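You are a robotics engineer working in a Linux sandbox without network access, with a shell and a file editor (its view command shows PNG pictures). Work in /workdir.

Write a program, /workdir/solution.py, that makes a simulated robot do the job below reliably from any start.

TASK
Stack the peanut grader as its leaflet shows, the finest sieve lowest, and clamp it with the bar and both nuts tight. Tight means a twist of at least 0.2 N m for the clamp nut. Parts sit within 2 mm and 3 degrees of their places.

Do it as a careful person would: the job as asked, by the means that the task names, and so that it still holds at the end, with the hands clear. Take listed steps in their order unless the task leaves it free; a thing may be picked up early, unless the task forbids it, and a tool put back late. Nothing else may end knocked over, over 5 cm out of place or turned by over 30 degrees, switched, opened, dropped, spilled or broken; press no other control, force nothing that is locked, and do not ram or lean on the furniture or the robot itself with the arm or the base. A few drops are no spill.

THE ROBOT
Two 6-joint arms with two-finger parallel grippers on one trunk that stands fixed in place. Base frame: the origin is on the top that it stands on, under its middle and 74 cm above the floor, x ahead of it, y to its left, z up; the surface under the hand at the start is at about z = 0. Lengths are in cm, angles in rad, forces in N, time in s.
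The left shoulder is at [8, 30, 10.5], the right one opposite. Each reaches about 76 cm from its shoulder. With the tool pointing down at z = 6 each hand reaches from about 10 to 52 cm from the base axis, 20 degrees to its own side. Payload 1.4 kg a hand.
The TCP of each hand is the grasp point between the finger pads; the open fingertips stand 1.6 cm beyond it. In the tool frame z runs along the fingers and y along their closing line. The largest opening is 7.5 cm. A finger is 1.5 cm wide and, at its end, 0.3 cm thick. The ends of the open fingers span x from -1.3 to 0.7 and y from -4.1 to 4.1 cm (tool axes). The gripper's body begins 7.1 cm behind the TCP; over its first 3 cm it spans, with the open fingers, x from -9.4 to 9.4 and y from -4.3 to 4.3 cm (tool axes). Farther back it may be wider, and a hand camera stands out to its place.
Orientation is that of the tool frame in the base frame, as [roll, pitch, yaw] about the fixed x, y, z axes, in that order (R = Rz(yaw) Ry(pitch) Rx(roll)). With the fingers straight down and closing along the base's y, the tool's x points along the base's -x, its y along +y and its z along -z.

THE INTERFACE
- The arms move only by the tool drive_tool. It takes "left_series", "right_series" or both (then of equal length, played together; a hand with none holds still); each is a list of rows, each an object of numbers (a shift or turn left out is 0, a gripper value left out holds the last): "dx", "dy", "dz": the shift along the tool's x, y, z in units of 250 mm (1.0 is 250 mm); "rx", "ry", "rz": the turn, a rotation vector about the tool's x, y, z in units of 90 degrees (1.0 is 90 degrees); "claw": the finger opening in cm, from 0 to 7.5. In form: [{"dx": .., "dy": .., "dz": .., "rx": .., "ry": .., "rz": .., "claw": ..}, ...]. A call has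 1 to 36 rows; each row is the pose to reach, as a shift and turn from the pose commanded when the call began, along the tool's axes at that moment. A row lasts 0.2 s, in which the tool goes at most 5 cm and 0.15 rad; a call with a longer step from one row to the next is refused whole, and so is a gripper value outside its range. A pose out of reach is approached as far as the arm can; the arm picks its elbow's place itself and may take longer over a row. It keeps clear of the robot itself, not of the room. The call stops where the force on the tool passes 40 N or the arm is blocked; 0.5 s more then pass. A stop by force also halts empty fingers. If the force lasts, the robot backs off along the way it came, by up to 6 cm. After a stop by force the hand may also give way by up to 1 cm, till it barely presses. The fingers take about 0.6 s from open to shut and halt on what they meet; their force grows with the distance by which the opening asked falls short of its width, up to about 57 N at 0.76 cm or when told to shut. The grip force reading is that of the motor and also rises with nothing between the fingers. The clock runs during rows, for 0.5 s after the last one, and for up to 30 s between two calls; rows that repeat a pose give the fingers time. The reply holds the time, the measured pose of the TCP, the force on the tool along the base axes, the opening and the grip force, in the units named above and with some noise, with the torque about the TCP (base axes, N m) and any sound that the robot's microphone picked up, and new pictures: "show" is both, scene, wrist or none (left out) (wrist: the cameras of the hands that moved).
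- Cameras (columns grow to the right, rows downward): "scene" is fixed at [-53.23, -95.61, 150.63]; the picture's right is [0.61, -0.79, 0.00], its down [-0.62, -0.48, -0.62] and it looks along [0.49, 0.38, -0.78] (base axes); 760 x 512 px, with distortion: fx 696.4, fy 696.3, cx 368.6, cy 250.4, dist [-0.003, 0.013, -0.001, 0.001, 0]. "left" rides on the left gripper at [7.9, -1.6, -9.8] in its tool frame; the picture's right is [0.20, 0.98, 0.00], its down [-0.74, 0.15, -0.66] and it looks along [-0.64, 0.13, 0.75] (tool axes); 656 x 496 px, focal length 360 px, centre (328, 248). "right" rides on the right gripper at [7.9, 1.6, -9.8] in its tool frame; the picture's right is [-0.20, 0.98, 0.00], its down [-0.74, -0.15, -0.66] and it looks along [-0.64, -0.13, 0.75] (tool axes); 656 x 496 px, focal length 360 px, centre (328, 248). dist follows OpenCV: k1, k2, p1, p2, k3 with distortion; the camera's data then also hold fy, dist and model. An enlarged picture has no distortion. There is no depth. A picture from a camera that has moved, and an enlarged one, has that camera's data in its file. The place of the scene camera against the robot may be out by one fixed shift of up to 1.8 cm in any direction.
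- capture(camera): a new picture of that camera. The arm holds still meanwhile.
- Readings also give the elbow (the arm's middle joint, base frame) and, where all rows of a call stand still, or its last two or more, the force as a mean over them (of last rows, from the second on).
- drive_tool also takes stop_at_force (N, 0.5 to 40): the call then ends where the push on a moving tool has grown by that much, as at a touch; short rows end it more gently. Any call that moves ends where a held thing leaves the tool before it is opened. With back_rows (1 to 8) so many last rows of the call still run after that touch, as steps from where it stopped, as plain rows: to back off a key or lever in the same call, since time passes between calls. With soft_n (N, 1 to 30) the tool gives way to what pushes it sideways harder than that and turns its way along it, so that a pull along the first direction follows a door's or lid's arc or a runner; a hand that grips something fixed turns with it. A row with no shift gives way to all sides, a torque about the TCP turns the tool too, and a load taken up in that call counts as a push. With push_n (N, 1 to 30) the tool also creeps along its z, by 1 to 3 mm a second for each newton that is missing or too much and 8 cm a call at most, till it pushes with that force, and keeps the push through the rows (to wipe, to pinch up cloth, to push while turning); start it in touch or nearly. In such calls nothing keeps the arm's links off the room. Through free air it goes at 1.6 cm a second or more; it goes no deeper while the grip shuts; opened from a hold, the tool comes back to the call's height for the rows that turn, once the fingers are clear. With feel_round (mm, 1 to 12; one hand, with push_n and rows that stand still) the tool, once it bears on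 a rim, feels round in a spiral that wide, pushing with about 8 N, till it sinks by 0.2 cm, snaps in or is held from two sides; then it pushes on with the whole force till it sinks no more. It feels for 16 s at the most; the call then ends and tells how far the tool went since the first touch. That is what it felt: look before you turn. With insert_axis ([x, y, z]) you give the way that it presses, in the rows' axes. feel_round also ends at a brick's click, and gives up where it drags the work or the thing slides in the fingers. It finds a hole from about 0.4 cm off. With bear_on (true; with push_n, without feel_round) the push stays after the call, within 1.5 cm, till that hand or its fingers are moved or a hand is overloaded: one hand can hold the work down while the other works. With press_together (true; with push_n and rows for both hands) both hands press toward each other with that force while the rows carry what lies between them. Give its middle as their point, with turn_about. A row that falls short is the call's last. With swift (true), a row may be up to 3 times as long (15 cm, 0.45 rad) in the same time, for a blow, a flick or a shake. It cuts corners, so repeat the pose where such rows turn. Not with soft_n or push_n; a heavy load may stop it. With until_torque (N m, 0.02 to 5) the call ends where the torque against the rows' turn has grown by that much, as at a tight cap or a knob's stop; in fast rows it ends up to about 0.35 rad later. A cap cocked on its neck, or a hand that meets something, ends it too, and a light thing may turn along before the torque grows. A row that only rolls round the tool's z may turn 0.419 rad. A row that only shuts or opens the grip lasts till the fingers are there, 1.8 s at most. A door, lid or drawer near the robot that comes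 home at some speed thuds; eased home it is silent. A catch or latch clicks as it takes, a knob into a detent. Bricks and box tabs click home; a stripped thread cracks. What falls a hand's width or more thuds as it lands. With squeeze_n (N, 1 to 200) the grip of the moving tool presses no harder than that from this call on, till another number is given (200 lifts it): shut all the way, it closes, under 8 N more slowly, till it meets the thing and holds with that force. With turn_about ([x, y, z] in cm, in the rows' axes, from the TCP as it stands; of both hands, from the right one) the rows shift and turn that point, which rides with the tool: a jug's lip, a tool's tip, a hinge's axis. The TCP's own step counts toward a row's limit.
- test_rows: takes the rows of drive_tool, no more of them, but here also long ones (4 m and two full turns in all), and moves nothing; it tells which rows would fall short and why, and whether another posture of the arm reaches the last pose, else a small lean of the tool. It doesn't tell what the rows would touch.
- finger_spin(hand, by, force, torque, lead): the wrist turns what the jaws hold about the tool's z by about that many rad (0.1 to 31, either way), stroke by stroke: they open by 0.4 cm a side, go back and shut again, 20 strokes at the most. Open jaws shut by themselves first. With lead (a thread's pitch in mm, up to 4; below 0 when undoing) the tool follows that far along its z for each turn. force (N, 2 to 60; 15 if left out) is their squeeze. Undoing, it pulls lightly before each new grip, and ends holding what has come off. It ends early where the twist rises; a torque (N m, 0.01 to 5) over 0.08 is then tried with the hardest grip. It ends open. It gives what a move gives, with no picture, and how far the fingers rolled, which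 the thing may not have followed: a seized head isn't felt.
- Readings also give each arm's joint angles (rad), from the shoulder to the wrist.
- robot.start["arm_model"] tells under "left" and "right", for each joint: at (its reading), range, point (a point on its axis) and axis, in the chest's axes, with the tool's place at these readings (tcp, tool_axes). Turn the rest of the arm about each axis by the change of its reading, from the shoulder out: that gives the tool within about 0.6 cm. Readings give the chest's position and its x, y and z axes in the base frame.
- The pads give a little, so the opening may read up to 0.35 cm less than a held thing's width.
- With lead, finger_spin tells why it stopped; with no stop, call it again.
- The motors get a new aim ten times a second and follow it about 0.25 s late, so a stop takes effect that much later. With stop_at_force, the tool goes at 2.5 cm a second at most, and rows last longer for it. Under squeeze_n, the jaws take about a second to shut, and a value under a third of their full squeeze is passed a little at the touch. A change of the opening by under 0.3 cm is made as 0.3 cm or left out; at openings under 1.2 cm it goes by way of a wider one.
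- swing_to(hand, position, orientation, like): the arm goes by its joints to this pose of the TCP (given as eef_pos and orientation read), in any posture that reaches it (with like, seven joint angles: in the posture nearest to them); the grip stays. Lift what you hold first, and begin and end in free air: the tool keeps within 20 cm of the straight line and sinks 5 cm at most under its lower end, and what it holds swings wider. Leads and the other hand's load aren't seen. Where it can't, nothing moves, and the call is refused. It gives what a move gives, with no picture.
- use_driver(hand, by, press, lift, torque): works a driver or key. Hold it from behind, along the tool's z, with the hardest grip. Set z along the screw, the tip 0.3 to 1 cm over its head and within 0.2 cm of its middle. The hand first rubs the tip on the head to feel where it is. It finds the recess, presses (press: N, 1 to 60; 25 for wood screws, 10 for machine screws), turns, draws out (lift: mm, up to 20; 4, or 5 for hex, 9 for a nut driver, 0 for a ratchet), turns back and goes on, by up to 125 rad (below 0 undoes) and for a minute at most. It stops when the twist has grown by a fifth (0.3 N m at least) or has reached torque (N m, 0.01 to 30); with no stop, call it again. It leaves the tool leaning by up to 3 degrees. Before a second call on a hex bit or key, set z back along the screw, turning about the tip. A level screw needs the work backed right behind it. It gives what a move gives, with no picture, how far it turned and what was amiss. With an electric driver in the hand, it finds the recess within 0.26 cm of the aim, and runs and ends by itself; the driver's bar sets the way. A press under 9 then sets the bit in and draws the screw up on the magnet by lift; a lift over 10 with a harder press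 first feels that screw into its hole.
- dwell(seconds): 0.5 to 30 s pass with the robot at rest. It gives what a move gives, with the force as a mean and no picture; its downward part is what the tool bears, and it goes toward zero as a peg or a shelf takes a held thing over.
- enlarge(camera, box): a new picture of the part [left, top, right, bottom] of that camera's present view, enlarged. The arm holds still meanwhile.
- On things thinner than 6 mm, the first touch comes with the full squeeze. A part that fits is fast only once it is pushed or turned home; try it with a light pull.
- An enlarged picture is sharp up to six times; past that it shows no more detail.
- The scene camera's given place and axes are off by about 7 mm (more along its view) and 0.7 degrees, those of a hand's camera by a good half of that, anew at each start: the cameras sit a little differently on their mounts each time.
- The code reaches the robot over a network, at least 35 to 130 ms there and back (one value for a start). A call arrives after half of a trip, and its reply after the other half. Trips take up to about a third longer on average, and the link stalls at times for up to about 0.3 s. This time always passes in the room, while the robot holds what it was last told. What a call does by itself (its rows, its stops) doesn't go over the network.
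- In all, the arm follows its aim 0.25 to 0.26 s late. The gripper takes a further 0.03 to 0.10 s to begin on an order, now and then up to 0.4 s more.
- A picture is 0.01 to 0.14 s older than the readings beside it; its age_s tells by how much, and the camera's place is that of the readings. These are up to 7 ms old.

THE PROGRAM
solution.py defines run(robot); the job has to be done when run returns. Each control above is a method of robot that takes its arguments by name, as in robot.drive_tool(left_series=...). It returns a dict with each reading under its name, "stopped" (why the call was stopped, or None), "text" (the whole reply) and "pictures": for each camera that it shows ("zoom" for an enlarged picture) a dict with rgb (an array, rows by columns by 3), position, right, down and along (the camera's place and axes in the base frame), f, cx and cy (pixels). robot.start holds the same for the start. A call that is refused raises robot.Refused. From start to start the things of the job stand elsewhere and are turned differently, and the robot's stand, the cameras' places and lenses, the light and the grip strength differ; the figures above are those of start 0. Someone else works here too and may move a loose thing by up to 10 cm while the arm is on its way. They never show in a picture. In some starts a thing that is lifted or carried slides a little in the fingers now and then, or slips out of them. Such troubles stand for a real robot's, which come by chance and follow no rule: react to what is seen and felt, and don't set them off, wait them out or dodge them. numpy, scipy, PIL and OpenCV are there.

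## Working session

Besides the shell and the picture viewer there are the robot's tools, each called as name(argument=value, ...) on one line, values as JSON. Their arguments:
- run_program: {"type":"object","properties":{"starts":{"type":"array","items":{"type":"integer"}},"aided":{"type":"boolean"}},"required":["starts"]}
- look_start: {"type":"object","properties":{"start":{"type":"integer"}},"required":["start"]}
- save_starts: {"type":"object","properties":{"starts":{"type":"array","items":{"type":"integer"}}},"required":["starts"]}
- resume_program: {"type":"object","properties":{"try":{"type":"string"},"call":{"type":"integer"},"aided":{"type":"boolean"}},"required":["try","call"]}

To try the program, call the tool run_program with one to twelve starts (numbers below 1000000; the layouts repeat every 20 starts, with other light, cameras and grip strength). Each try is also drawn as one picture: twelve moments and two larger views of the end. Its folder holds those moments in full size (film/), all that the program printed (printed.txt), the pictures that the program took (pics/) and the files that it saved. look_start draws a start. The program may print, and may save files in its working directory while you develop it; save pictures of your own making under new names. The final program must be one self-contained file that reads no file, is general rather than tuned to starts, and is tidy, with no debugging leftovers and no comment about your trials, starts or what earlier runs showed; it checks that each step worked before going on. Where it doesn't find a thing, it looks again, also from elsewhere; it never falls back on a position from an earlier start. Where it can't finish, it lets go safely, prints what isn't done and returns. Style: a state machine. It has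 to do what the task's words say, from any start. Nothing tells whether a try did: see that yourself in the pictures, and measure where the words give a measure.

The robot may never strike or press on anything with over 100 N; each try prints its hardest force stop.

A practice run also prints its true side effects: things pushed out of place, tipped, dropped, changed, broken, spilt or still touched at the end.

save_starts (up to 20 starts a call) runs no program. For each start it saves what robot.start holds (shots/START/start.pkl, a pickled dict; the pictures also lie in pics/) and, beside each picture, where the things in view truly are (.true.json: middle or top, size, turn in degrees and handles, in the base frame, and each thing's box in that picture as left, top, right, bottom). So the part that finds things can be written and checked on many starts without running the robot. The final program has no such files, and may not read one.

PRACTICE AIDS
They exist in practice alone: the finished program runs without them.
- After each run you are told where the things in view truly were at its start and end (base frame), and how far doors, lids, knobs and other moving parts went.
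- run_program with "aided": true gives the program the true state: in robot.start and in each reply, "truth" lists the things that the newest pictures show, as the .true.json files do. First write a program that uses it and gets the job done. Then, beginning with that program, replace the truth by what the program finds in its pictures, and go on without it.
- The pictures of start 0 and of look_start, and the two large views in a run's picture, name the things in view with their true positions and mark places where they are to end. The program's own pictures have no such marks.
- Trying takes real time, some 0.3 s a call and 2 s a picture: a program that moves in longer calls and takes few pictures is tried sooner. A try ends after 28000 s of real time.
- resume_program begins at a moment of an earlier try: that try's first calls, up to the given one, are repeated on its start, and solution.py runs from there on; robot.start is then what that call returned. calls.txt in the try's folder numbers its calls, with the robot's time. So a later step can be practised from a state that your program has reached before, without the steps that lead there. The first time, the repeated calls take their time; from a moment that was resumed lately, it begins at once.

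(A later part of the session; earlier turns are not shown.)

```bash
cd /workdir; cat src/00_head.py src/10_geometry.py src/20_shapes.py
```

```text
"""Stack the peanut grader and clamp it with its bar and two nuts.

The hand cameras calibrate the arms against the stand. Each part is then found, gripped, measured in
the hand, set down under visual control and checked. Lengths are in cm and angles in rad.
"""
from dataclasses import dataclass, replace

import cv2
import numpy as np
from scipy.spatial.transform import Rotation

RANDOM = np.random.default_rng(1)
DEG = np.pi / 180


class Trouble(Exception):
    """A step did not work out; the state machine decides what to do about it."""
# ---------------------------------------------------------------------------------------------------
# Geometry. All functions take single poses or stacks of them.

DOWN = np.diag([-1.0, 1.0, -1.0])
UP = np.array([0.0, 0.0, 1.0])


def turn(axis, angle):
    """The rotation about the x, y or z axis (0, 1, 2)."""
    i, j = (axis + 1) % 3, (axis + 2) % 3
    rot = np.zeros(np.shape(angle) + (3, 3))
    rot[..., axis, axis] = 1
    rot[..., i, i] = rot[..., j, j] = np.cos(angle)
    rot[..., j, i], rot[..., i, j] = np.sin(angle), -np.sin(angle)
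    return rot


def pose(rot, place):
    out = np.zeros(np.broadcast_shapes(np.shape(rot)[:-2], np.shape(place)[:-1]) + (4, 4))
    out[..., :3, :3], out[..., :3, 3], out[..., 3, 3] = rot, place, 1
    return out


def vector(*parts):
    return np.stack(np.broadcast_arrays(*parts), -1).astype(float)


def flat(x, y, z, yaw=0.0):
    return pose(turn(2, yaw), vector(x, y, z))


def inverse(frame):
    return np.linalg.inv(frame)


def apply(frame, points):
    """Points given in a frame, in the axes that the frame itself is given in."""
    moved = np.atleast_2d(points) @ np.swapaxes(frame[..., :3, :3], -1, -2) + frame[..., None, :3, 3]
    return moved[..., 0, :] if np.ndim(points) == 1 else moved


def shifted(frame, by):
    return pose(frame[..., :3, :3], frame[..., :3, 3] + by)


def nudged(frame, step):
    """The frame shifted by step[:3] and turned about its origin by step[3:], in base axes."""
    rot = Rotation.from_rotvec(np.array(step[..., 3:])).as_matrix()
    return pose(rot @ frame[..., :3, :3], frame[..., :3, 3] + step[..., :3])


def offset(start, end):
    """The step that nudges start onto end."""
    rot = end[..., :3, :3] @ np.swapaxes(start[..., :3, :3], -1, -2)
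    return np.concatenate([end[..., :3, 3] - start[..., :3, 3], Rotation.from_matrix(rot).as_rotvec()], -1)


def straight(start, end, shift=2.5, twist=0.09):
    """Poses along the straight way to end, no more than shift and twist apart."""
    step = offset(start, end)
    count = int(np.ceil(max(1, norm(step[:3]) / shift, norm(step[3:]) / twist)))
    return nudged(start, np.arange(1, count + 1)[:, None] / count * step)


def through(start, corners, shift, twist=0.09):
    """Poses along straight ways from corner to corner."""
    return np.concatenate([straight(first, second, shift, twist) for first, second in zip([start, *corners], corners)])


def norm(vectors):
    return np.linalg.norm(vectors, axis=-1)


def wrap(angle, period=2 * np.pi):
    return (angle + period / 2) % period - period / 2


def bearing(vectors):
    return np.arctan2(vectors[..., 1], vectors[..., 0])


def slant(frame):
    """The angle between a frame's z axis and the vertical."""
    return np.arccos(np.clip(frame[..., 2, 2], -1, 1))


def upright(axis):
    """The least rotation that takes the vertical onto the axis."""
    about = np.cross(UP, axis) + [1e-9, 0, 0]
    angle = np.arctan2(norm(about), axis[..., 2])
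    return Rotation.from_rotvec(about * (angle / norm(about))[..., None]).as_matrix()


def leaning(heading, lean, roll=0.0):
    """The tool's orientation with the fingers leaning from straight down toward a heading."""
    return turn(2, heading) @ turn(0, roll) @ turn(1, -np.asarray(lean)) @ DOWN


def from_params(params):
    """The tool pose for x, y, z, heading, lean and roll."""
    return pose(leaning(params[..., 3], params[..., 4], params[..., 5]), params[..., :3])


def to_params(tool):
    heading, roll, pitch = Rotation.from_matrix(tool[:3, :3] @ DOWN).as_euler("ZXY")
    return np.r_[tool[:3, 3], heading, -pitch, roll]


def grid(*axes):
    """Every combination of the axes' values, as one flat array for each axis."""
    return [values.ravel() for values in np.meshgrid(*axes, indexing="ij")]


# ---------------------------------------------------------------------------------------------------
# The arm and its gripper

SIDE = {"left": 1.0, "right": -1.0}
UPPER_ARM, FOREARM, FOREARM_BEND, WRIST, HAND, HAND_OFFSET = 26.4, 25.224, 0.2402, 7.4, 16.62, 4.41
JOINT_LOW = np.array([-2.583, -1.536, 0.45, -1.536, 0.035, -2.059])
JOINT_HIGH = np.array([3.019, 2.059, 3.054, 1.536, 3.107, 2.059])
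FULL_OPENING = 7.5


def arm_base(hand):
    return np.array([6.0, 30 * SIDE[hand], 10.5])


def skeleton(hand, joints):
    """The tool's pose, and the places of shoulder, elbow and the two wrist joints."""
    q1, q2, q3, q4, q5, q6 = np.moveaxis(joints, -1, 0)
    side = SIDE[hand]
    swing = turn(2, -side * q1)
    shoulder = arm_base(hand) + 2 * swing[..., 0]
    elbow = shoulder + UPPER_ARM * (swing @ turn(1, q2))[..., 2]
    pitch = elbow + FOREARM * (swing @ turn(1, q2 + q3 - FOREARM_BEND))[..., 2]
    rot = swing @ turn(1, q2 + q3 + q4 - np.pi)
    wrist = pitch - WRIST * rot[..., 2]
    rot = rot @ turn(0, side * (q5 - np.pi / 2)) @ turn(2, side * q6) @ DOWN
    tool = pose(rot, wrist + HAND * rot[..., 2] + HAND_OFFSET * rot[..., 0])
    return tool, np.stack([shoulder, elbow, pitch, wrist], -2)


def forward(hand, joints):
    return skeleton(hand, joints)[0]


def joints_for(hand, tool):
    """The joint angles for a tool pose; beyond reach, the elbow's angle lies outside its range."""
    rot, side = tool[..., :3, :3], SIDE[hand]
    wrist = tool[..., :3, 3] - HAND * rot[..., 2] - HAND_OFFSET * rot[..., 0] - arm_base(hand)
    swing = bearing(wrist)
    rest = turn(2, -swing) @ rot @ DOWN
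    yaw = np.arcsin(np.clip(-rest[..., 1, 2], -1, 1))
    pitch = np.arctan2(rest[..., 0, 2], rest[..., 2, 2])
    roll = np.arctan2(rest[..., 1, 0], rest[..., 1, 1])
    out, up = norm(wrist[..., :2]) - 2 + WRIST * np.sin(pitch), wrist[..., 2] + WRIST * np.cos(pitch)
    cosine = (out ** 2 + up ** 2 - UPPER_ARM ** 2 - FOREARM ** 2) / (2 * UPPER_ARM * FOREARM)
    bend = np.arccos(np.clip(cosine, -1, 1))
    q2 = np.arctan2(out, up) - np.arctan2(FOREARM * np.sin(bend), UPPER_ARM + FOREARM * np.cos(bend))
    q3 = bend + FOREARM_BEND - np.maximum(cosine - 1, 0)
    return vector(-side * swing, q2, q3, pitch + np.pi - q2 - q3, np.pi / 2 + side * yaw, side * roll)


def joint_margin(joints):
    return np.minimum(joints - JOINT_LOW, JOINT_HIGH - joints).min(-1)


def chain(start, end, count, radius):
    """Balls (x, y, z, radius) along a line."""
    return np.column_stack([np.linspace(start, end, count), np.full(count, radius)])


def finger_balls(opening):
    levels = ((1.45, -0.3, 0.15, 2), (0.75, -1.0, 0.27, 3), (0.0, -1.7, 0.38, 3), (-1.0, -2.6, 0.56, 4),
              (-2.0, -3.5, 0.75, 4), (-3.5, -5.2, 1.3, 4))
    return np.vstack([chain([0.6 - r, side * (opening / 2 + r), z], [far, side * (opening / 2 + r), z], count, r)
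                      for side in (1, -1) for z, far, r, count in levels])


def body_balls(hand, opening):
    half = max(4.3, opening / 2 + 2.7) - 0.7
    balls = [chain([-0.1, y, z], [-8.7, y, z], 7, 0.8) for y in (half, -half) for z in (-5.2, -6.9)]
    balls += [chain([x, -half / 2, -5.5], [x, half / 2, -5.5], 3, 1.1) for x in (-0.4, -3.1, -5.8, -8.4)]
    camera = [9.2, -1.6 * SIDE[hand], -10.8]
    return np.vstack(balls + [chain([-4.4, 0, -9], [-4.4, 0, -15], 4, 3.1), chain([-4.4, 0, -17], [-4.4, 0, -20], 2, 3.8),
                              chain([-1.5, 0, -11.3], camera, 9, 0.9), chain(camera, camera, 1, 1.8)])


def link_balls(places):
    """Balls round the arm's links, for places as skeleton gives them."""
    shares = np.array([[1, 0, 0, 0], [0.8, 0.2, 0, 0], [0.6, 0.4, 0, 0], [0.4, 0.6, 0, 0], [0.2, 0.8, 0, 0],
                       [0, 1, 0, 0], [0, 0.8, 0.2, 0], [0, 0.6, 0.4, 0], [0, 0.4, 0.6, 0], [0, 0.2, 0.8, 0],
                       [0, 0, 1, 0], [0, 0, 0.5, 0.5]])
    return shares @ places, np.array([6, 4.5, 4.2, 4.2, 5, 6, 6.5, 6.5, 6, 5.5, 5, 4.5])


def arm_balls(hand, joints, opening):
    """Balls that cover a whole arm, in the base frame."""
    tool, places = skeleton(hand, joints)
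    links, sizes = link_balls(places)
    gripper = np.vstack([finger_balls(opening), body_balls(hand, opening)])
    return np.vstack([np.column_stack([links, 0.8 * sizes]), chain(arm_base(hand) * [1, 1, 0.3], arm_base(hand), 3, 4.5),
                      np.column_stack([apply(tool, gripper[:, :3]), gripper[:, 3] + 0.8])])
# ---------------------------------------------------------------------------------------------------
# The things. Each has its origin in the middle of its underside; stand and bar lie along their x.

BOARD_TOP = 1.2
POST_X, POST_TOP, SHOULDER, PLATE_TOP = 7.0, 20.3, 18.0, 1.4
RING_HEIGHT, SKIRT, WALL_MIDDLE = 3.4, 0.65, 4.85
LID_HEIGHT, BAR_HEIGHT, NUT_HEIGHT, NUT_RADIUS = 2.8, 1.2, 1.4, 1.4
STACK = ("pan", "blue", "green", "yellow", "red", "lid")
SIEVES = STACK[1:-1]
NUTS = ("first nut", "second nut")
PARTS = STACK + ("bar",) + NUTS


@dataclass
class Box:
    half_x: float
    half_y: float
    low: float
    high: float

    def distance(self, x, y, z):
        return outside(np.abs(x) - self.half_x, np.abs(y) - self.half_y, np.maximum(self.low - z, z - self.high))

    def blocks(self, points, rays, near, far):
        for axis, half in enumerate((self.half_x, self.half_y)):
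            near, far = clip_rays(points[:, axis], rays[:, axis], -half, half, near, far)
        return near < far


@dataclass
class Tube:
    inner: float
    outer: float
    low: float
    high: float
    x: float = 0.0

    def distance(self, x, y, z):
        radius = np.hypot(x - self.x, y)
        across = np.maximum(radius - self.outer, self.inner - radius) if self.inner else radius - self.outer
        return outside(across, np.maximum(self.low - z, z - self.high))

    def blocks(self, points, rays, near, far):
        start = points[:, :2] - [self.x, 0]
        a, b, c = (rays[:, :2] ** 2).sum(1), (start * rays[:, :2]).sum(1), (start ** 2).sum(1)
        root = np.sqrt(np.maximum(b * b - a * (c - (self.outer - GRAZE) ** 2), 0))
        near, far = np.maximum(near, (-b - root) / a), np.minimum(far, (-b + root) / a)
        widest = np.maximum(near * (a * near + 2 * b), far * (a * far + 2 * b)) + c
        return (near < far) & (widest > (self.inner + GRAZE) ** 2 * (self.inner > 0))


GRAZE = 0.04


def outside(*gaps):
    """The signed distance from a solid, given the gaps to it along its axes."""
    return np.sqrt(sum(np.maximum(gap, 0) ** 2 for gap in gaps)) + np.minimum(np.max(gaps, axis=0), 0)


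def clip_rays(start, rate, low, high, near, far):
    first, last = (low + GRAZE - start) / rate, (high - GRAZE - start) / rate
    return np.maximum(near, np.minimum(first, last)), np.minimum(far, np.maximum(first, last))


def circle(radius, z, count, x=0.0):
    """Edge points as rows of place and direction."""
    angle = (np.arange(count) + 0.5) * 2 * np.pi / count
    return vector(x + radius * np.cos(angle), radius * np.sin(angle), z, -np.sin(angle), np.cos(angle), 0)


def segment(start, end, count):
    start, way = np.array(start, float), np.subtract(end, start)
    places = start + (np.arange(count)[:, None] + 0.5) / count * way
    return np.hstack([places, np.tile(way / norm(way), (count, 1))])


def rectangle(half_x, half_y, z, count_x, count_y):
    return np.vstack([segment([-half_x, s * half_y, z], [half_x, s * half_y, z], count_x) for s in (1, -1)]
                     + [segment([s * half_x, -half_y, z], [s * half_x, half_y, z], count_y) for s in (1, -1)])


def flanks(tube, eye, count):
    """The two lines that bound a tube as the eye sees it."""
    toward = eye[:2] - [tube.x, 0]
    angles = bearing(toward) + np.array([1, -1]) * np.arccos(min(1, tube.outer / (norm(toward) + 1e-9)))
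    return np.vstack([segment([x, y, tube.low], [x, y, tube.high], count)
                      for x, y in zip(tube.x + tube.outer * np.cos(angles), tube.outer * np.sin(angles))])


@dataclass
class Shape:
    """Solids for collisions and occlusion, edges and coloured spots for vision, balls for carrying."""
    solids: list
    edges: list
    outlines: list
    spots: dict
    balls: np.ndarray = None
    height: float = 0.0
    radius: float = 0.0
    round: bool = True


def rim_balls(z, size):
    return np.column_stack([circle(5 - size, z, 28)[:, :3], np.full(28, size)])


def ring_shape(colour):
    wall = Tube(4.71, 5.0, SKIRT, RING_HEIGHT)
    faces = [circle(radius, z, 16) for radius in (4.69, 5.0) for z in (1.3, 2.7)]
    return Shape([wall, Tube(0, 4.6, 0, SKIRT)],
                 [circle(4.98, 3.38, 56), circle(4.72, 3.31, 56), circle(5.0, 0.68, 32), circle(4.6, 0.1, 48), circle(4.7, 1.0, 32)],
                 [(wall, 10)],
                 {colour: np.vstack(faces), "not " + colour: circle(5.9, 0, 20)},
                 np.vstack([rim_balls(z, 0.6) for z in (0.6, 2.8)]), RING_HEIGHT, 5.0)


def lid_shape():
    knob = Tube(0, 1.35, 1.0, LID_HEIGHT)
    return Shape([Tube(0, 5.0, SKIRT, 1.0), Tube(0, 4.6, 0, SKIRT), knob],
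                 [circle(5.0, 1.0, 64), circle(1.35, LID_HEIGHT, 24), circle(1.35, 1.0, 24)], [(knob, 6)],
                 {"steel": np.vstack([circle(2.8, 1.0, 12), circle(4.2, 1.0, 16)]), "not steel": circle(5.9, 0, 20),
                  "black": np.vstack([circle(0.7, LID_HEIGHT, 8), circle(1.35, 1.9, 12)])},
                 rim_balls(0.5, 0.5), LID_HEIGHT, 5.0)


def bar_shape():
    holes = [circle(0.5, BAR_HEIGHT, 12, x) for x in (POST_X, -POST_X)]
    return Shape([Box(8.6, 1.2, 0, BAR_HEIGHT)],
                 [rectangle(8.6, 1.2, BAR_HEIGHT, 24, 5), rectangle(8.6, 1.2, 0, 24, 5)] + holes, [],
                 {"steel": rectangle(5.5, 0.6, BAR_HEIGHT, 10, 1), "not steel": rectangle(9.6, 2.2, 0, 10, 2)},
                 np.vstack([chain([-8, y, 0.6], [8, y, 0.6], 17, 0.6) for y in (0.6, -0.6)]), BAR_HEIGHT, 8.7, False)


def nut_shape():
    head = Tube(0.43, NUT_RADIUS, 0.4, NUT_HEIGHT)
    return Shape([head, Tube(0.43, 0.85, 0, 0.4)],
                 [circle(1.38, NUT_HEIGHT, 28), circle(1.38, 0.4, 28), circle(0.85, 0, 16)], [(head, 4)],
                 {"black": np.vstack([circle(0.9, NUT_HEIGHT, 10), circle(NUT_RADIUS, 0.9, 12), circle(1.1, 0.4, 10)]),
                  "not black": np.vstack([circle(2.2, 0, 12), circle(2.2, NUT_HEIGHT, 12)])},
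                 np.column_stack([circle(0.7, 0.7, 6)[:, :3], np.full(6, 0.7)]), NUT_HEIGHT, NUT_RADIUS)


def stand_shape():
    posts = [Tube(0, 0.69, PLATE_TOP, SHOULDER, x) for x in (POST_X, -POST_X)]
    studs = [Tube(0, 0.39, SHOULDER, POST_TOP - 0.3, x) for x in (POST_X, -POST_X)]
    edges = [rectangle(9.46, 6.21, PLATE_TOP - GRAZE, 30, 20), rectangle(9.46, 6.21, 0, 15, 10)]
    edges += [circle(radius, z, 32) for radius in (4.74, 5.24) for z in (PLATE_TOP, PLATE_TOP + 0.5)]
    edges += [circle(radius, z, 10, x) for x in (POST_X, -POST_X)
              for radius, z in ((0.69, SHOULDER), (0.69, PLATE_TOP), (0.3, POST_TOP))]
    slate = [rectangle(8.6, 5.5, PLATE_TOP, 8, 5), circle(3.0, PLATE_TOP, 10)]
    return Shape([Box(9.46, 6.21, 0, PLATE_TOP - GRAZE), Tube(4.74, 5.24, 1.0, PLATE_TOP + 0.5)] + posts + studs,
                 edges, [(post, 24) for post in posts] + [(stud, 4) for stud in studs],
                 {"slate": np.vstack(slate), "not slate": rectangle(10.6, 7.3, 0, 9, 6)},
                 None, POST_TOP, 11.4, False)


def posts_shape():
    """The stand without its plate, for pictures that show only its upper part."""
    stand = stand_shape()
    edges = [circle(radius, z, 16, x) for x in (POST_X, -POST_X) for radius, z in ((0.69, SHOULDER), (0.3, POST_TOP))]
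    return replace(stand, edges=edges, outlines=[(tube, count + 6) for tube, count in stand.outlines], spots={})


def board_shape():
    return Shape([Box(38, 17, 0, BOARD_TOP)], [rectangle(38, 17, BOARD_TOP, 70, 32), rectangle(38, 17, 0, 35, 16)], [],
                 {"wood": rectangle(36.5, 15.5, BOARD_TOP, 30, 14), "not wood": rectangle(39.5, 18.5, 0, 30, 14)},
                 None, BOARD_TOP, 41.7, False)


SHAPES = {"board": board_shape(), "stand": stand_shape(), "posts": posts_shape(), "pan": ring_shape("steel"),
          "lid": lid_shape(), "bar": bar_shape(),
          **{name: ring_shape(name) for name in SIEVES}, **{name: nut_shape() for name in NUTS}}


def distance(solids, frame, points):
    x, y, z = np.moveaxis((points - frame[:3, 3]) @ frame[:3, :3], -1, 0)
    return np.min([solid.distance(x, y, z) for solid in solids], axis=0)


def hidden(solids, frame, points, eye):
    """Which points the solids hide from the eye."""
    back = inverse(frame)
    points = apply(back, points)
    rays = apply(back, eye) - points
    rays[np.abs(rays) < 1e-9] = 1e-9
    out = np.zeros(len(points), bool)
    for solid in solids:
        out |= solid.blocks(points, rays, *clip_rays(points[:, 2], rays[:, 2], solid.low, solid.high, 0, 1))
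    return out
```

```bash
cd /workdir; cat src/30_world.py src/40_plans.py
```

```text
# ---------------------------------------------------------------------------------------------------
# What stands where, and how the hands get about in it

ROOMY = 4.0
CLUTTER = BOARD_TOP + RING_HEIGHT
CEILING = 58.0
MAST = [Tube(0, 6.0, 0, 9), Tube(0, 4.0, 0, 80)]
ARM_FOOT = [Box(4.5, 10.0, 0, 1.2)]
ARM_COLUMN = [Tube(0, 6.8, 0, 16)]
LEAFLET = [Box(23.0, 1.0, 0, 33.0)]
LEAFLET_SLOPE = 33 * DEG


@dataclass
class Load:
    """A thing in the hand, with its pose in the tool's frame."""
    name: str
    frame: np.ndarray


class World:
    def __init__(self):
        self.things = {}
        self.built = []
        self.arms = {}

    def bearers(self, frame):
        """The stand and what is stacked on it, if the pose lies on them."""
        stand = self.things["stand"]
        if frame[2, 3] < stand[2, 3] + 1 or norm(frame[:2, 3] - stand[:2, 3]) > 10:
            return set()
        return {name for name, at in self.things.items()
                if name != "board" and at[2, 3] < frame[2, 3] and norm(at[:2, 3] - stand[:2, 3]) < 2}

    def obstacles(self, arm):
        """Name, solids, frame, radius and height of all that this arm must keep off."""
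        for name, frame in self.things.items():
            shape = SHAPES[name]
            yield name, shape.solids, frame, shape.radius, shape.height + shape.radius * slant(frame)
        yield "mast", MAST, np.eye(4), 6, 80
        for other in self.arms.values():
            base = arm_base(other.hand) * [1, 1, 0]
            yield "foot", ARM_FOOT, flat(*base), 11, 1.2
            way = (other.tool[:3, 3] - base) * [1, 1, 0]
            if other is arm:
                yield "column", ARM_COLUMN, flat(*base), 7, 16
            else:
                half = norm(way) / 2 + 8
                yield "arm", [Box(half, 7.0, 0, 55)], flat(*(base + way / 2), bearing(way)), half + 4, 55
        if "board" in self.things:
            board = self.things["board"]
            across = wrap(bearing(board[:3, 0]) + np.pi / 2, np.pi)
            edge = flat(*board[:2, 3], 0, across - np.pi / 2) @ pose(turn(0, -LEAFLET_SLOPE), [0, 18.0, 0])
            yield "leaflet", LEAFLET, edge, 32, 30

    def clearance(self, arm, tools, opening, load=None, touch=None, floor=0.0):
        """How far the arm and its load stay from everything and from its joints' limits, up to ROOMY.

        With touch (the things that the fingers are meant to meet), the fingers may also come near the table.
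        """
        tools = np.asarray(tools)
        joints = joints_for(arm.hand, tools.reshape(-1, 4, 4))
        result = np.minimum(ROOMY, 40 * (joint_margin(joints - arm.offsets) - 0.05))
        live = np.flatnonzero(result > -8)
        fingers, body = finger_balls(opening), body_balls(arm.hand, opening)
        balls = [fingers, body]
        if load is not None:
            carried = SHAPES[load.name].balls
            balls.append(np.column_stack([apply(load.frame, carried[:, :3]), carried[:, 3]]))
        balls = np.vstack(balls)
        links, link_sizes = link_balls(skeleton(arm.hand, joints[live])[1])
        points = np.concatenate([apply(tools.reshape(-1, 4, 4)[live], balls[:, :3]), links], 1)
        sizes = np.r_[balls[:, 3], link_sizes]
        is_finger, is_link = np.arange(len(sizes)) < len(fingers), np.arange(len(sizes)) >= len(balls)
        to_floor = np.where(is_finger & (touch is not None), 8.0, 1.0)
        x, y, bottom = points[..., 0], points[..., 1], points[..., 2] - sizes
        middle = self.things["board"][1, 3] if "board" in self.things else 0.0
        walls = np.min([max(middle + 60, 42) - y, y - min(middle - 70, -42), CEILING - points[..., 2]], axis=0)
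        gaps = np.minimum((bottom - floor * ~is_link) * to_floor, walls - sizes)
        for name, solids, frame, radius, height in self.obstacles(arm):
            if load is not None and name == load.name:
                continue
            reach = radius + ROOMY + sizes
            if name in ("column", "foot"):
                reach[is_link] = 0
            elif touch is not None and name in touch:
                reach[is_finger] = 0
            near = np.nonzero((bottom < frame[2, 3] + height + ROOMY) & (np.abs(x - frame[0, 3]) < reach)
                              & (np.abs(y - frame[1, 3]) < reach))
            gap = distance(solids, frame, points[near]) - sizes[near[1]]
            gaps[near] = np.minimum(gaps[near], gap * to_floor[near[1]] if name == "board" else gap)
        camera = points[:, len(fingers) + len(body) - 1, None]
        own = (norm(camera - links[:, :8]) - link_sizes[:8]).min(1, initial=99) - 2.5
        result[live] = np.minimum(result[live], np.minimum(gaps.min(1), own))
        return result.reshape(tools.shape[:-2])

    def route(self, arm, goal, want):
        """A way for the tool to the goal, short and, with a load, low, with the room wanted or as near to it as can be."""
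        ends = np.array([to_params(arm.tool), to_params(goal)])
        scale = np.array([1, 1, 1, 13, 15, 15])

        def trace(vias, count):
            corners = np.concatenate([np.tile(ends[0], (len(vias), 1, 1)), vias, np.tile(ends[1], (len(vias), 1, 1))], 1)
            marks = np.cumsum(np.pad(norm(np.diff(corners, axis=1) * scale) + 1e-6, ((0, 0), (1, 0))), 1)
            along = marks[:, -1:] * np.linspace(0, 1, count + 1)
            shares = np.clip((along[..., None] - marks[:, None, :-1]) / np.diff(marks)[:, None], 0, 1)
            return ends[0] + shares @ np.diff(corners, axis=1), along

        def judge(vias, count, want):
            params, along = trace(vias, count)
            room = self.clearance(arm, from_params(params), arm.opening, arm.load, floor=CLUTTER + 0.8 - want)
            need = np.minimum(want, np.minimum(room[:, :1] + 0.3 * along, room[:, -1:] + 0.3 * (along[:, -1:] - along)))
            lack = np.maximum(need - room, 0)
            cost = along[:, -1] * (1 + 30 * (lack ** 2).mean(1)) + 30 * lack.max(1)
            return cost + (0 if arm.load is None else 2 * params[..., 2].mean(1)), lack.max(1), along[:, -1]

        thirds = ends[0] + np.array([[1 / 3], [2 / 3]]) * (ends[1] - ends[0])
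        back = np.array([np.r_[-tool[:3, 2], 0, 0, 0] for tool in (arm.tool, goal)])
        vias = np.array([thirds] + [ends + [0, 0, rise, 0, 0.02 * rise, 0] for rise in (3, 6, 10, 15)]
                        + [ends + 3 * back, ends + 8 * back])
        jitter = np.array([6, 6, 5, 0.3, 0.15, 0.03])
        length = norm((ends[1] - ends[0]) * scale)
        for attempt in range(30):
            count, wanted = int(length / 2.5) + 8, max(1.1, want - 0.12 * max(0, attempt - 3))
            cost, _, lengths = judge(vias, count, wanted)
            order = np.argsort(cost)[:10]
            best, length = vias[order[:1]], lengths[order[0]]
            if attempt not in (1, 2) and judge(best, 3 * count, wanted)[1][0] < 0.25 + 0.015 * attempt:
                return from_params(trace(best, int(length / 2.2) + 1)[0][0, 1:])
            noise = RANDOM.normal(size=(130, 2, 6)) * jitter * RANDOM.choice([0.25, 0.6, 1.3, 2.2], (130, 1, 1))
            vias = np.concatenate([vias[order], vias[RANDOM.choice(order, 130)] + noise])
        raise Trouble(f"the {arm.hand} hand finds no free way")


# ---------------------------------------------------------------------------------------------------
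# Choosing grips

LEANS = np.arange(10, 76, 5) * DEG
HOVER = 5.0
DESCENT = np.outer([HOVER, 2, 0], UP)
GOOD_ROOM, LEAST_ROOM = 2.2, 0.3
TUMBLED = 35 * DEG


@dataclass
class Transfer:
    """One pick and place. The goal is the thing's seat, or a stop on the way where the grip can change.

    Lean, side and heading give the grip at the pick; hold is the tool's pose at the goal, in the goal's axes.
    """
    name: str
    arm: "Arm"
    lean: float
    side: float
    heading: float
    goal: np.ndarray
    hold: np.ndarray
    final: bool


@dataclass
class Stroke:
    """The arc of headings along which a hand turns a nut down."""
    arm: "Arm"
    lean: float
    first: float
    last: float
    merit: float

    def tools(self, nut):
        count = int((self.first - self.last) / (6 * DEG)) + 2
        return grip_pose(NUTS[0], nut, np.linspace(self.first, self.last, count), self.lean)


def is_ring(name):
    return name in STACK[:-1]


def grip_opening(name):
    return 2.4 if is_ring(name) else 3.3 if name == "bar" else 4.6


def release_opening(name):
    return 1.6 if is_ring(name) else 3.3 if name == "bar" else 4.2


def grip_pose(name, frame, heading, lean, side=0.0):
    """The tool's pose for a grip: on a ring's wall to one side, on the bar at or before its middle, else centred."""
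    fingers = leaning(0.0, lean)
    pad = fingers @ ([-0.5, 0, 0.4] if is_ring(name) else [0, 0, 1.1])
    lowest = np.minimum((fingers @ [0.6, 0, 1.6])[..., 2], (fingers @ [-0.4, 0, 1.6])[..., 2])
    ahead, aside = (3.0 * side, 0.0) if name == "bar" else (0.0, WALL_MIDDLE * side)
    within = pose(fingers, vector(ahead - pad[..., 0], aside, (1.25 if name in STACK else 0.27) - lowest))
    return pose(upright(frame[:3, 2]) @ turn(2, heading), frame[:3, 3]) @ within


def tumbled_grip(frame, heading, lean):
    """The tool's pose for a grip across the head of a nut that does not stand upright."""
    if np.sin(slant(frame)) > 0.3:
        heading = heading + wrap(bearing(frame[:3, 2]) - heading, np.pi)
    fingers = leaning(heading, lean)
    place = apply(frame, 0.9 * UP) - fingers @ [0, 0, 1.0]
    ground = apply(frame, np.vstack(SHAPES[NUTS[0]].edges)[:, :3])[:, 2].min()
    lowest = place[..., 2] + np.minimum((fingers @ [0.6, 0, 1.6])[..., 2], (fingers @ [-0.4, 0, 1.6])[..., 2])
    return pose(fingers, place + np.maximum(ground + 0.2 - lowest, 0)[..., None] * UP)


def sides_for(name):
    return np.array([1.0, -1.0] if is_ring(name) else [0.0, -1.0, 1.0] if name == "bar" else [0.0])


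def headings_for(name, frame, step):
    if name == "bar":
        return wrap(bearing(upright(frame[:3, 2]).T @ frame[:3, 0]) + np.array([0, np.pi]))
    return np.arange(-165, 166, step) * DEG


def beside(hand, tools):
    """The shift of the held bar that uncovers the studs to the hand's camera."""
    return 2.6 * SIDE[hand] * tools[..., :3, 1] * [1, 1, 0]


def approach(name, hand, tools, side, stand):
    """Shifts from the tool's pose at a seat, in the order in which the thing comes in."""
    if name not in STACK:
        aside = beside(hand, tools) * (name == "bar")
        tip = (POST_TOP - SHOULDER - (0 if name == "bar" else BAR_HEIGHT)) * UP
        return np.stack([aside + tip + 1.8 * UP, aside + tip + 0.6 * UP, 0 * aside + tip, 0 * aside], -2)
    way = side * (tools[..., :3, 1] @ stand[:3, 1]) if is_ring(name) else tools[..., :3, 2] @ stand[:3, 1]
    out = -np.sign(way + 1e-9)[..., None] * stand[:3, 1] * (-1 if is_ring(name) else 1)
    return np.stack([11.5 * out + 2.4 * UP, 7.5 * out + 2.4 * UP, 3.5 * out + 2.2 * UP, 0 * out + 1.6 * UP, 0 * out], -2)


def grip_table(world, name, frame, seat=False, step=5):
    """The room that each grip (arm, lean, side) has on a thing at this pose, and its best heading."""
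    headings = headings_for(name, frame, step)
    lean, side, heading = np.meshgrid(LEANS, sides_for(name), headings, indexing="ij")
    tools = grip_pose(name, frame, heading, lean, side)
    touch = world.bearers(frame) | {name}
    opening = release_opening(name) if seat else grip_opening(name)
    rooms, best = [], []
    for arm in world.arms.values():
        shifts = approach(name, arm.hand, tools, side, world.things["stand"]) if seat else DESCENT
        room = world.clearance(arm, shifted(tools[..., None, :, :], shifts), opening, touch=touch)
        room = np.minimum(room.min(-1), GOOD_ROOM + 1)
        if seat and name in NUTS:
            room = np.min([np.roll(room, back, -1) for back in range(13)], axis=0)
        askew = np.abs(wrap(heading - bearing(frame[:3, 3] - arm_base(arm.hand))))
        merit = np.minimum(room, GOOD_ROOM) + 0.2 * (room - GOOD_ROOM - 1) - 0.1 * askew
        rooms.append(merit.max(-1) + 0.4)
        best.append(headings[merit.argmax(-1)])
    return np.array(rooms), np.array(best)


def free_spots(world, name, count):
    """Poses on the board where a thing could be put down, the roomiest first."""
    board, shape = world.things["board"], SHAPES[name]
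    along, across, yaw = grid(np.arange(-30, 31, 5), np.arange(-12, 13, 4), [0] if shape.round else np.arange(6) * np.pi / 6)
    spots = board @ flat(along, across, BOARD_TOP, yaw)
    points = apply(spots, shape.balls[:, :3])
    room = np.full(len(spots), 7.0)
    for other, frame in world.things.items():
        if other not in (name, "board"):
            room = np.minimum(room, distance(SHAPES[other].solids, frame, points).min(1))
    score = room - 0.08 * norm(spots[:, :2, 3] - [30, 0]) + RANDOM.uniform(0, 2, len(spots))
    return [spots[i] for i in np.argsort(-score) if room[i] > 2.5][:count]


def stops_for(world, name):
    """Where a thing can rest while the grip changes. On the lid's knob, the bar can be taken from the side."""
    stops = free_spots(world, name, 30 if name == "bar" else 10)
    if name == "bar":
        across = bearing(world.things["stand"][:3, 0])
        knob = world.things["lid"][:3, 3] + LID_HEIGHT * UP
        stops += [flat(*knob, across + angle * DEG) for angle in range(40, 141, 10)]
    return stops


def plan_transfer(world, name, seats):
    """The first step of the roomiest way to bring a thing to one of the seats."""
    liking = -0.8 * np.abs(LEANS - (40 if name == "bar" else 35) * DEG)[:, None] - 0.3 * (sides_for(name) > 0) * (name == "bar")
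    frames = [world.things[name]] + seats
    tables = [grip_table(world, name, frame, seat=index > 0) for index, frame in enumerate(frames)]

    def link(first, second):
        rooms = np.minimum(tables[first][0], tables[second][0])
        merit = rooms + 0.1 * (tables[first][0] + tables[second][0]) + liking
        choice = np.unravel_index(merit.argmax(), merit.shape)
        return rooms[choice], choice

    worth = {index: np.inf for index in range(1, len(frames))}
    if max(link(0, index)[0] for index in worth) < 1.3:
        frames += stops_for(world, name)
        tables += [grip_table(world, name, frame, step=15) for frame in frames[len(tables):]]
        for _ in range(2):
            worth |= {stop: max(min(link(stop, onward)[0], value) for onward, value in worth.items()) - 0.3
                      for stop in range(len(seats) + 1, len(frames))}
    goal = max(worth, key=lambda index: min(link(0, index)[0] - 0.3 * (index > len(seats)), worth[index]))
    room, choice = link(0, goal)
    if room < LEAST_ROOM:
        raise Trouble(f"no grip reaches the {name}")
    arm, lean, side = list(world.arms.values())[choice[0]], LEANS[choice[1]], sides_for(name)[choice[2]]
    hold = inverse(frames[goal]) @ grip_pose(name, frames[goal], tables[goal][1][choice], lean, side)
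    return Transfer(name, arm, lean, side, tables[0][1][choice], frames[goal], hold, goal <= len(seats))


def plan_righting(world, name):
    """A transfer that pitches a tumbled nut as near to upright as the hand can, and sets it down to fall flat."""
    frame, spots = world.things[name], np.array(free_spots(world, name, 8))
    heading, lean = grid(np.arange(-150, 151, 15) * DEG, np.arange(-35, 56, 5) * DEG)
    picks, fingers = tumbled_grip(frame, heading, lean), leaning(heading, lean)
    places = pose(fingers, spots[:, None, :3, 3] + 1.3 * UP - fingers @ [0, 0, 1.0])
    tilts = np.arccos(np.clip(frame[:3, 2] @ picks[:, :3, :3] @ fingers[:, 2].T, -1, 1))
    best, plan = -np.inf, None
    for arm in world.arms.values():
        at_pick, at_place = (world.clearance(arm, shifted(tools[..., None, :, :], DESCENT), grip_opening(name),
                                             touch={name}).min(-1) for tools in (picks, places))
        rooms = np.minimum(at_pick[:, None], at_place.max(0))
        merit = np.where(rooms > LEAST_ROOM, np.minimum(rooms, 1.5) - np.maximum(tilts, 0.3) / (15 * DEG), -np.inf)
        merit += RANDOM.uniform(0, 0.1, len(lean))
        pick, place = np.unravel_index(merit.argmax(), merit.shape)
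        if merit[pick, place] > best:
            spot, hold = at_place[:, place].argmax(), inverse(frame) @ picks[pick]
            goal = places[spot, place] @ inverse(hold)
            goal = shifted(goal, (BOARD_TOP - apply(goal, np.vstack(SHAPES[name].edges)[:, :3])[:, 2].min()) * UP)
            best, plan = merit[pick, place], Transfer(name, arm, lean[pick], 0.0, heading[pick], goal, hold, False)
    if plan is None:
        raise Trouble(f"no grip reaches the tumbled {name}")
    return plan


def clamped(load):
    """The load's pose nearest to the one noted that the shut fingers allow: square between them, and centred."""
    frame = load.frame
    for axis in (2, 0) if load.name == "bar" else (2,):
        along = frame[:3, axis]
        frame = nudged(frame, np.r_[0, 0, 0, np.cross(along, along * [1, 0, 1] / norm(along * [1, 0, 1]))])
    return shifted(frame, [0, np.sign(frame[1, 3]) * WALL_MIDDLE * is_ring(load.name) - frame[1, 3], 0])


def tool_for(load, goal, hold):
    """The tool's pose that brings the load to a goal, held about as planned."""
    yaw = bearing((hold @ load.frame)[:3, 0])
    return goal @ flat(0, 0, 0, yaw if SHAPES[load.name].round else np.pi * np.round(yaw / np.pi)) @ inverse(load.frame)


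def orbit(tool, frame, angles):
    """The tool's poses as it turns about a frame's z axis."""
    return frame @ flat(0, 0, 0, angles) @ inverse(frame) @ tool


def best_stroke(world, arms, leans, nut):
    """The long and roomy stroke that turns a nut down best."""
    headings = np.arange(-165, 166, 5) * DEG
    tools = grip_pose(NUTS[0], nut, *np.meshgrid(headings, leans))
    strokes = []
    for arm in arms:
        rooms = np.min([world.clearance(arm, shifted(tools, rise * UP), release_opening(NUTS[0]), touch=set(world.things))
                        for rise in (0, 1.5)], axis=0)
        for lean, room in zip(leans, rooms):
            for count in range(5, 27):
                least = np.lib.stride_tricks.sliding_window_view(room, count).min(1)
                start = least.argmax()
                merit = 3 * min(least[start], 1.6) + 0.2 * least[start] + 0.12 * count - 3 * abs(lean - 35 * DEG)
                if least[start] > LEAST_ROOM:
                    strokes.append(Stroke(arm, lean, headings[start + count - 1], headings[start], merit))
    if not strokes:
        raise Trouble("no hand has room to turn the nut")
    return max(strokes, key=lambda stroke: stroke.merit)


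def view_poses(world, arm, target, nearest, farthest, opening):
    """Tool poses with room to spare from which the hand's camera has a point in view below the fingers."""
    count = 1500
    radial = bearing(target - arm_base(arm.hand))
    rot = leaning(radial + RANDOM.uniform(-1.6, 1.6, count), RANDOM.uniform(-10, 50, count) * DEG,
                  RANDOM.uniform(-0.3, 0.3, count))
    rays = vector(RANDOM.uniform(-0.25, 0.25, count), RANDOM.uniform(-0.38, -0.15, count), 1)
    within = apply(arm.mount, rays * RANDOM.uniform(nearest, farthest, (count, 1)))
    tools = pose(rot, target - (rot @ within[..., None])[..., 0])
    return tools[(world.clearance(arm, tools, opening) > 3.5) & (tools[:, 2, 3] > 9)]


def rest_pose(world, arm, height=18.0):
    """A pose out of the other arm's way, swung as far outward as there is room."""
    swing = SIDE[arm.hand] * np.array([45, 35, 25, 15, 5, 0, -10]) * DEG
    tools = pose(leaning(swing, (height - 3) * 1.2 * DEG), arm_base(arm.hand) + vector(30 * np.cos(swing), 30 * np.sin(swing), height - 10.5))
    return tools[np.argmax(np.minimum(world.clearance(arm, tools, 2.4), 3.0))]
```

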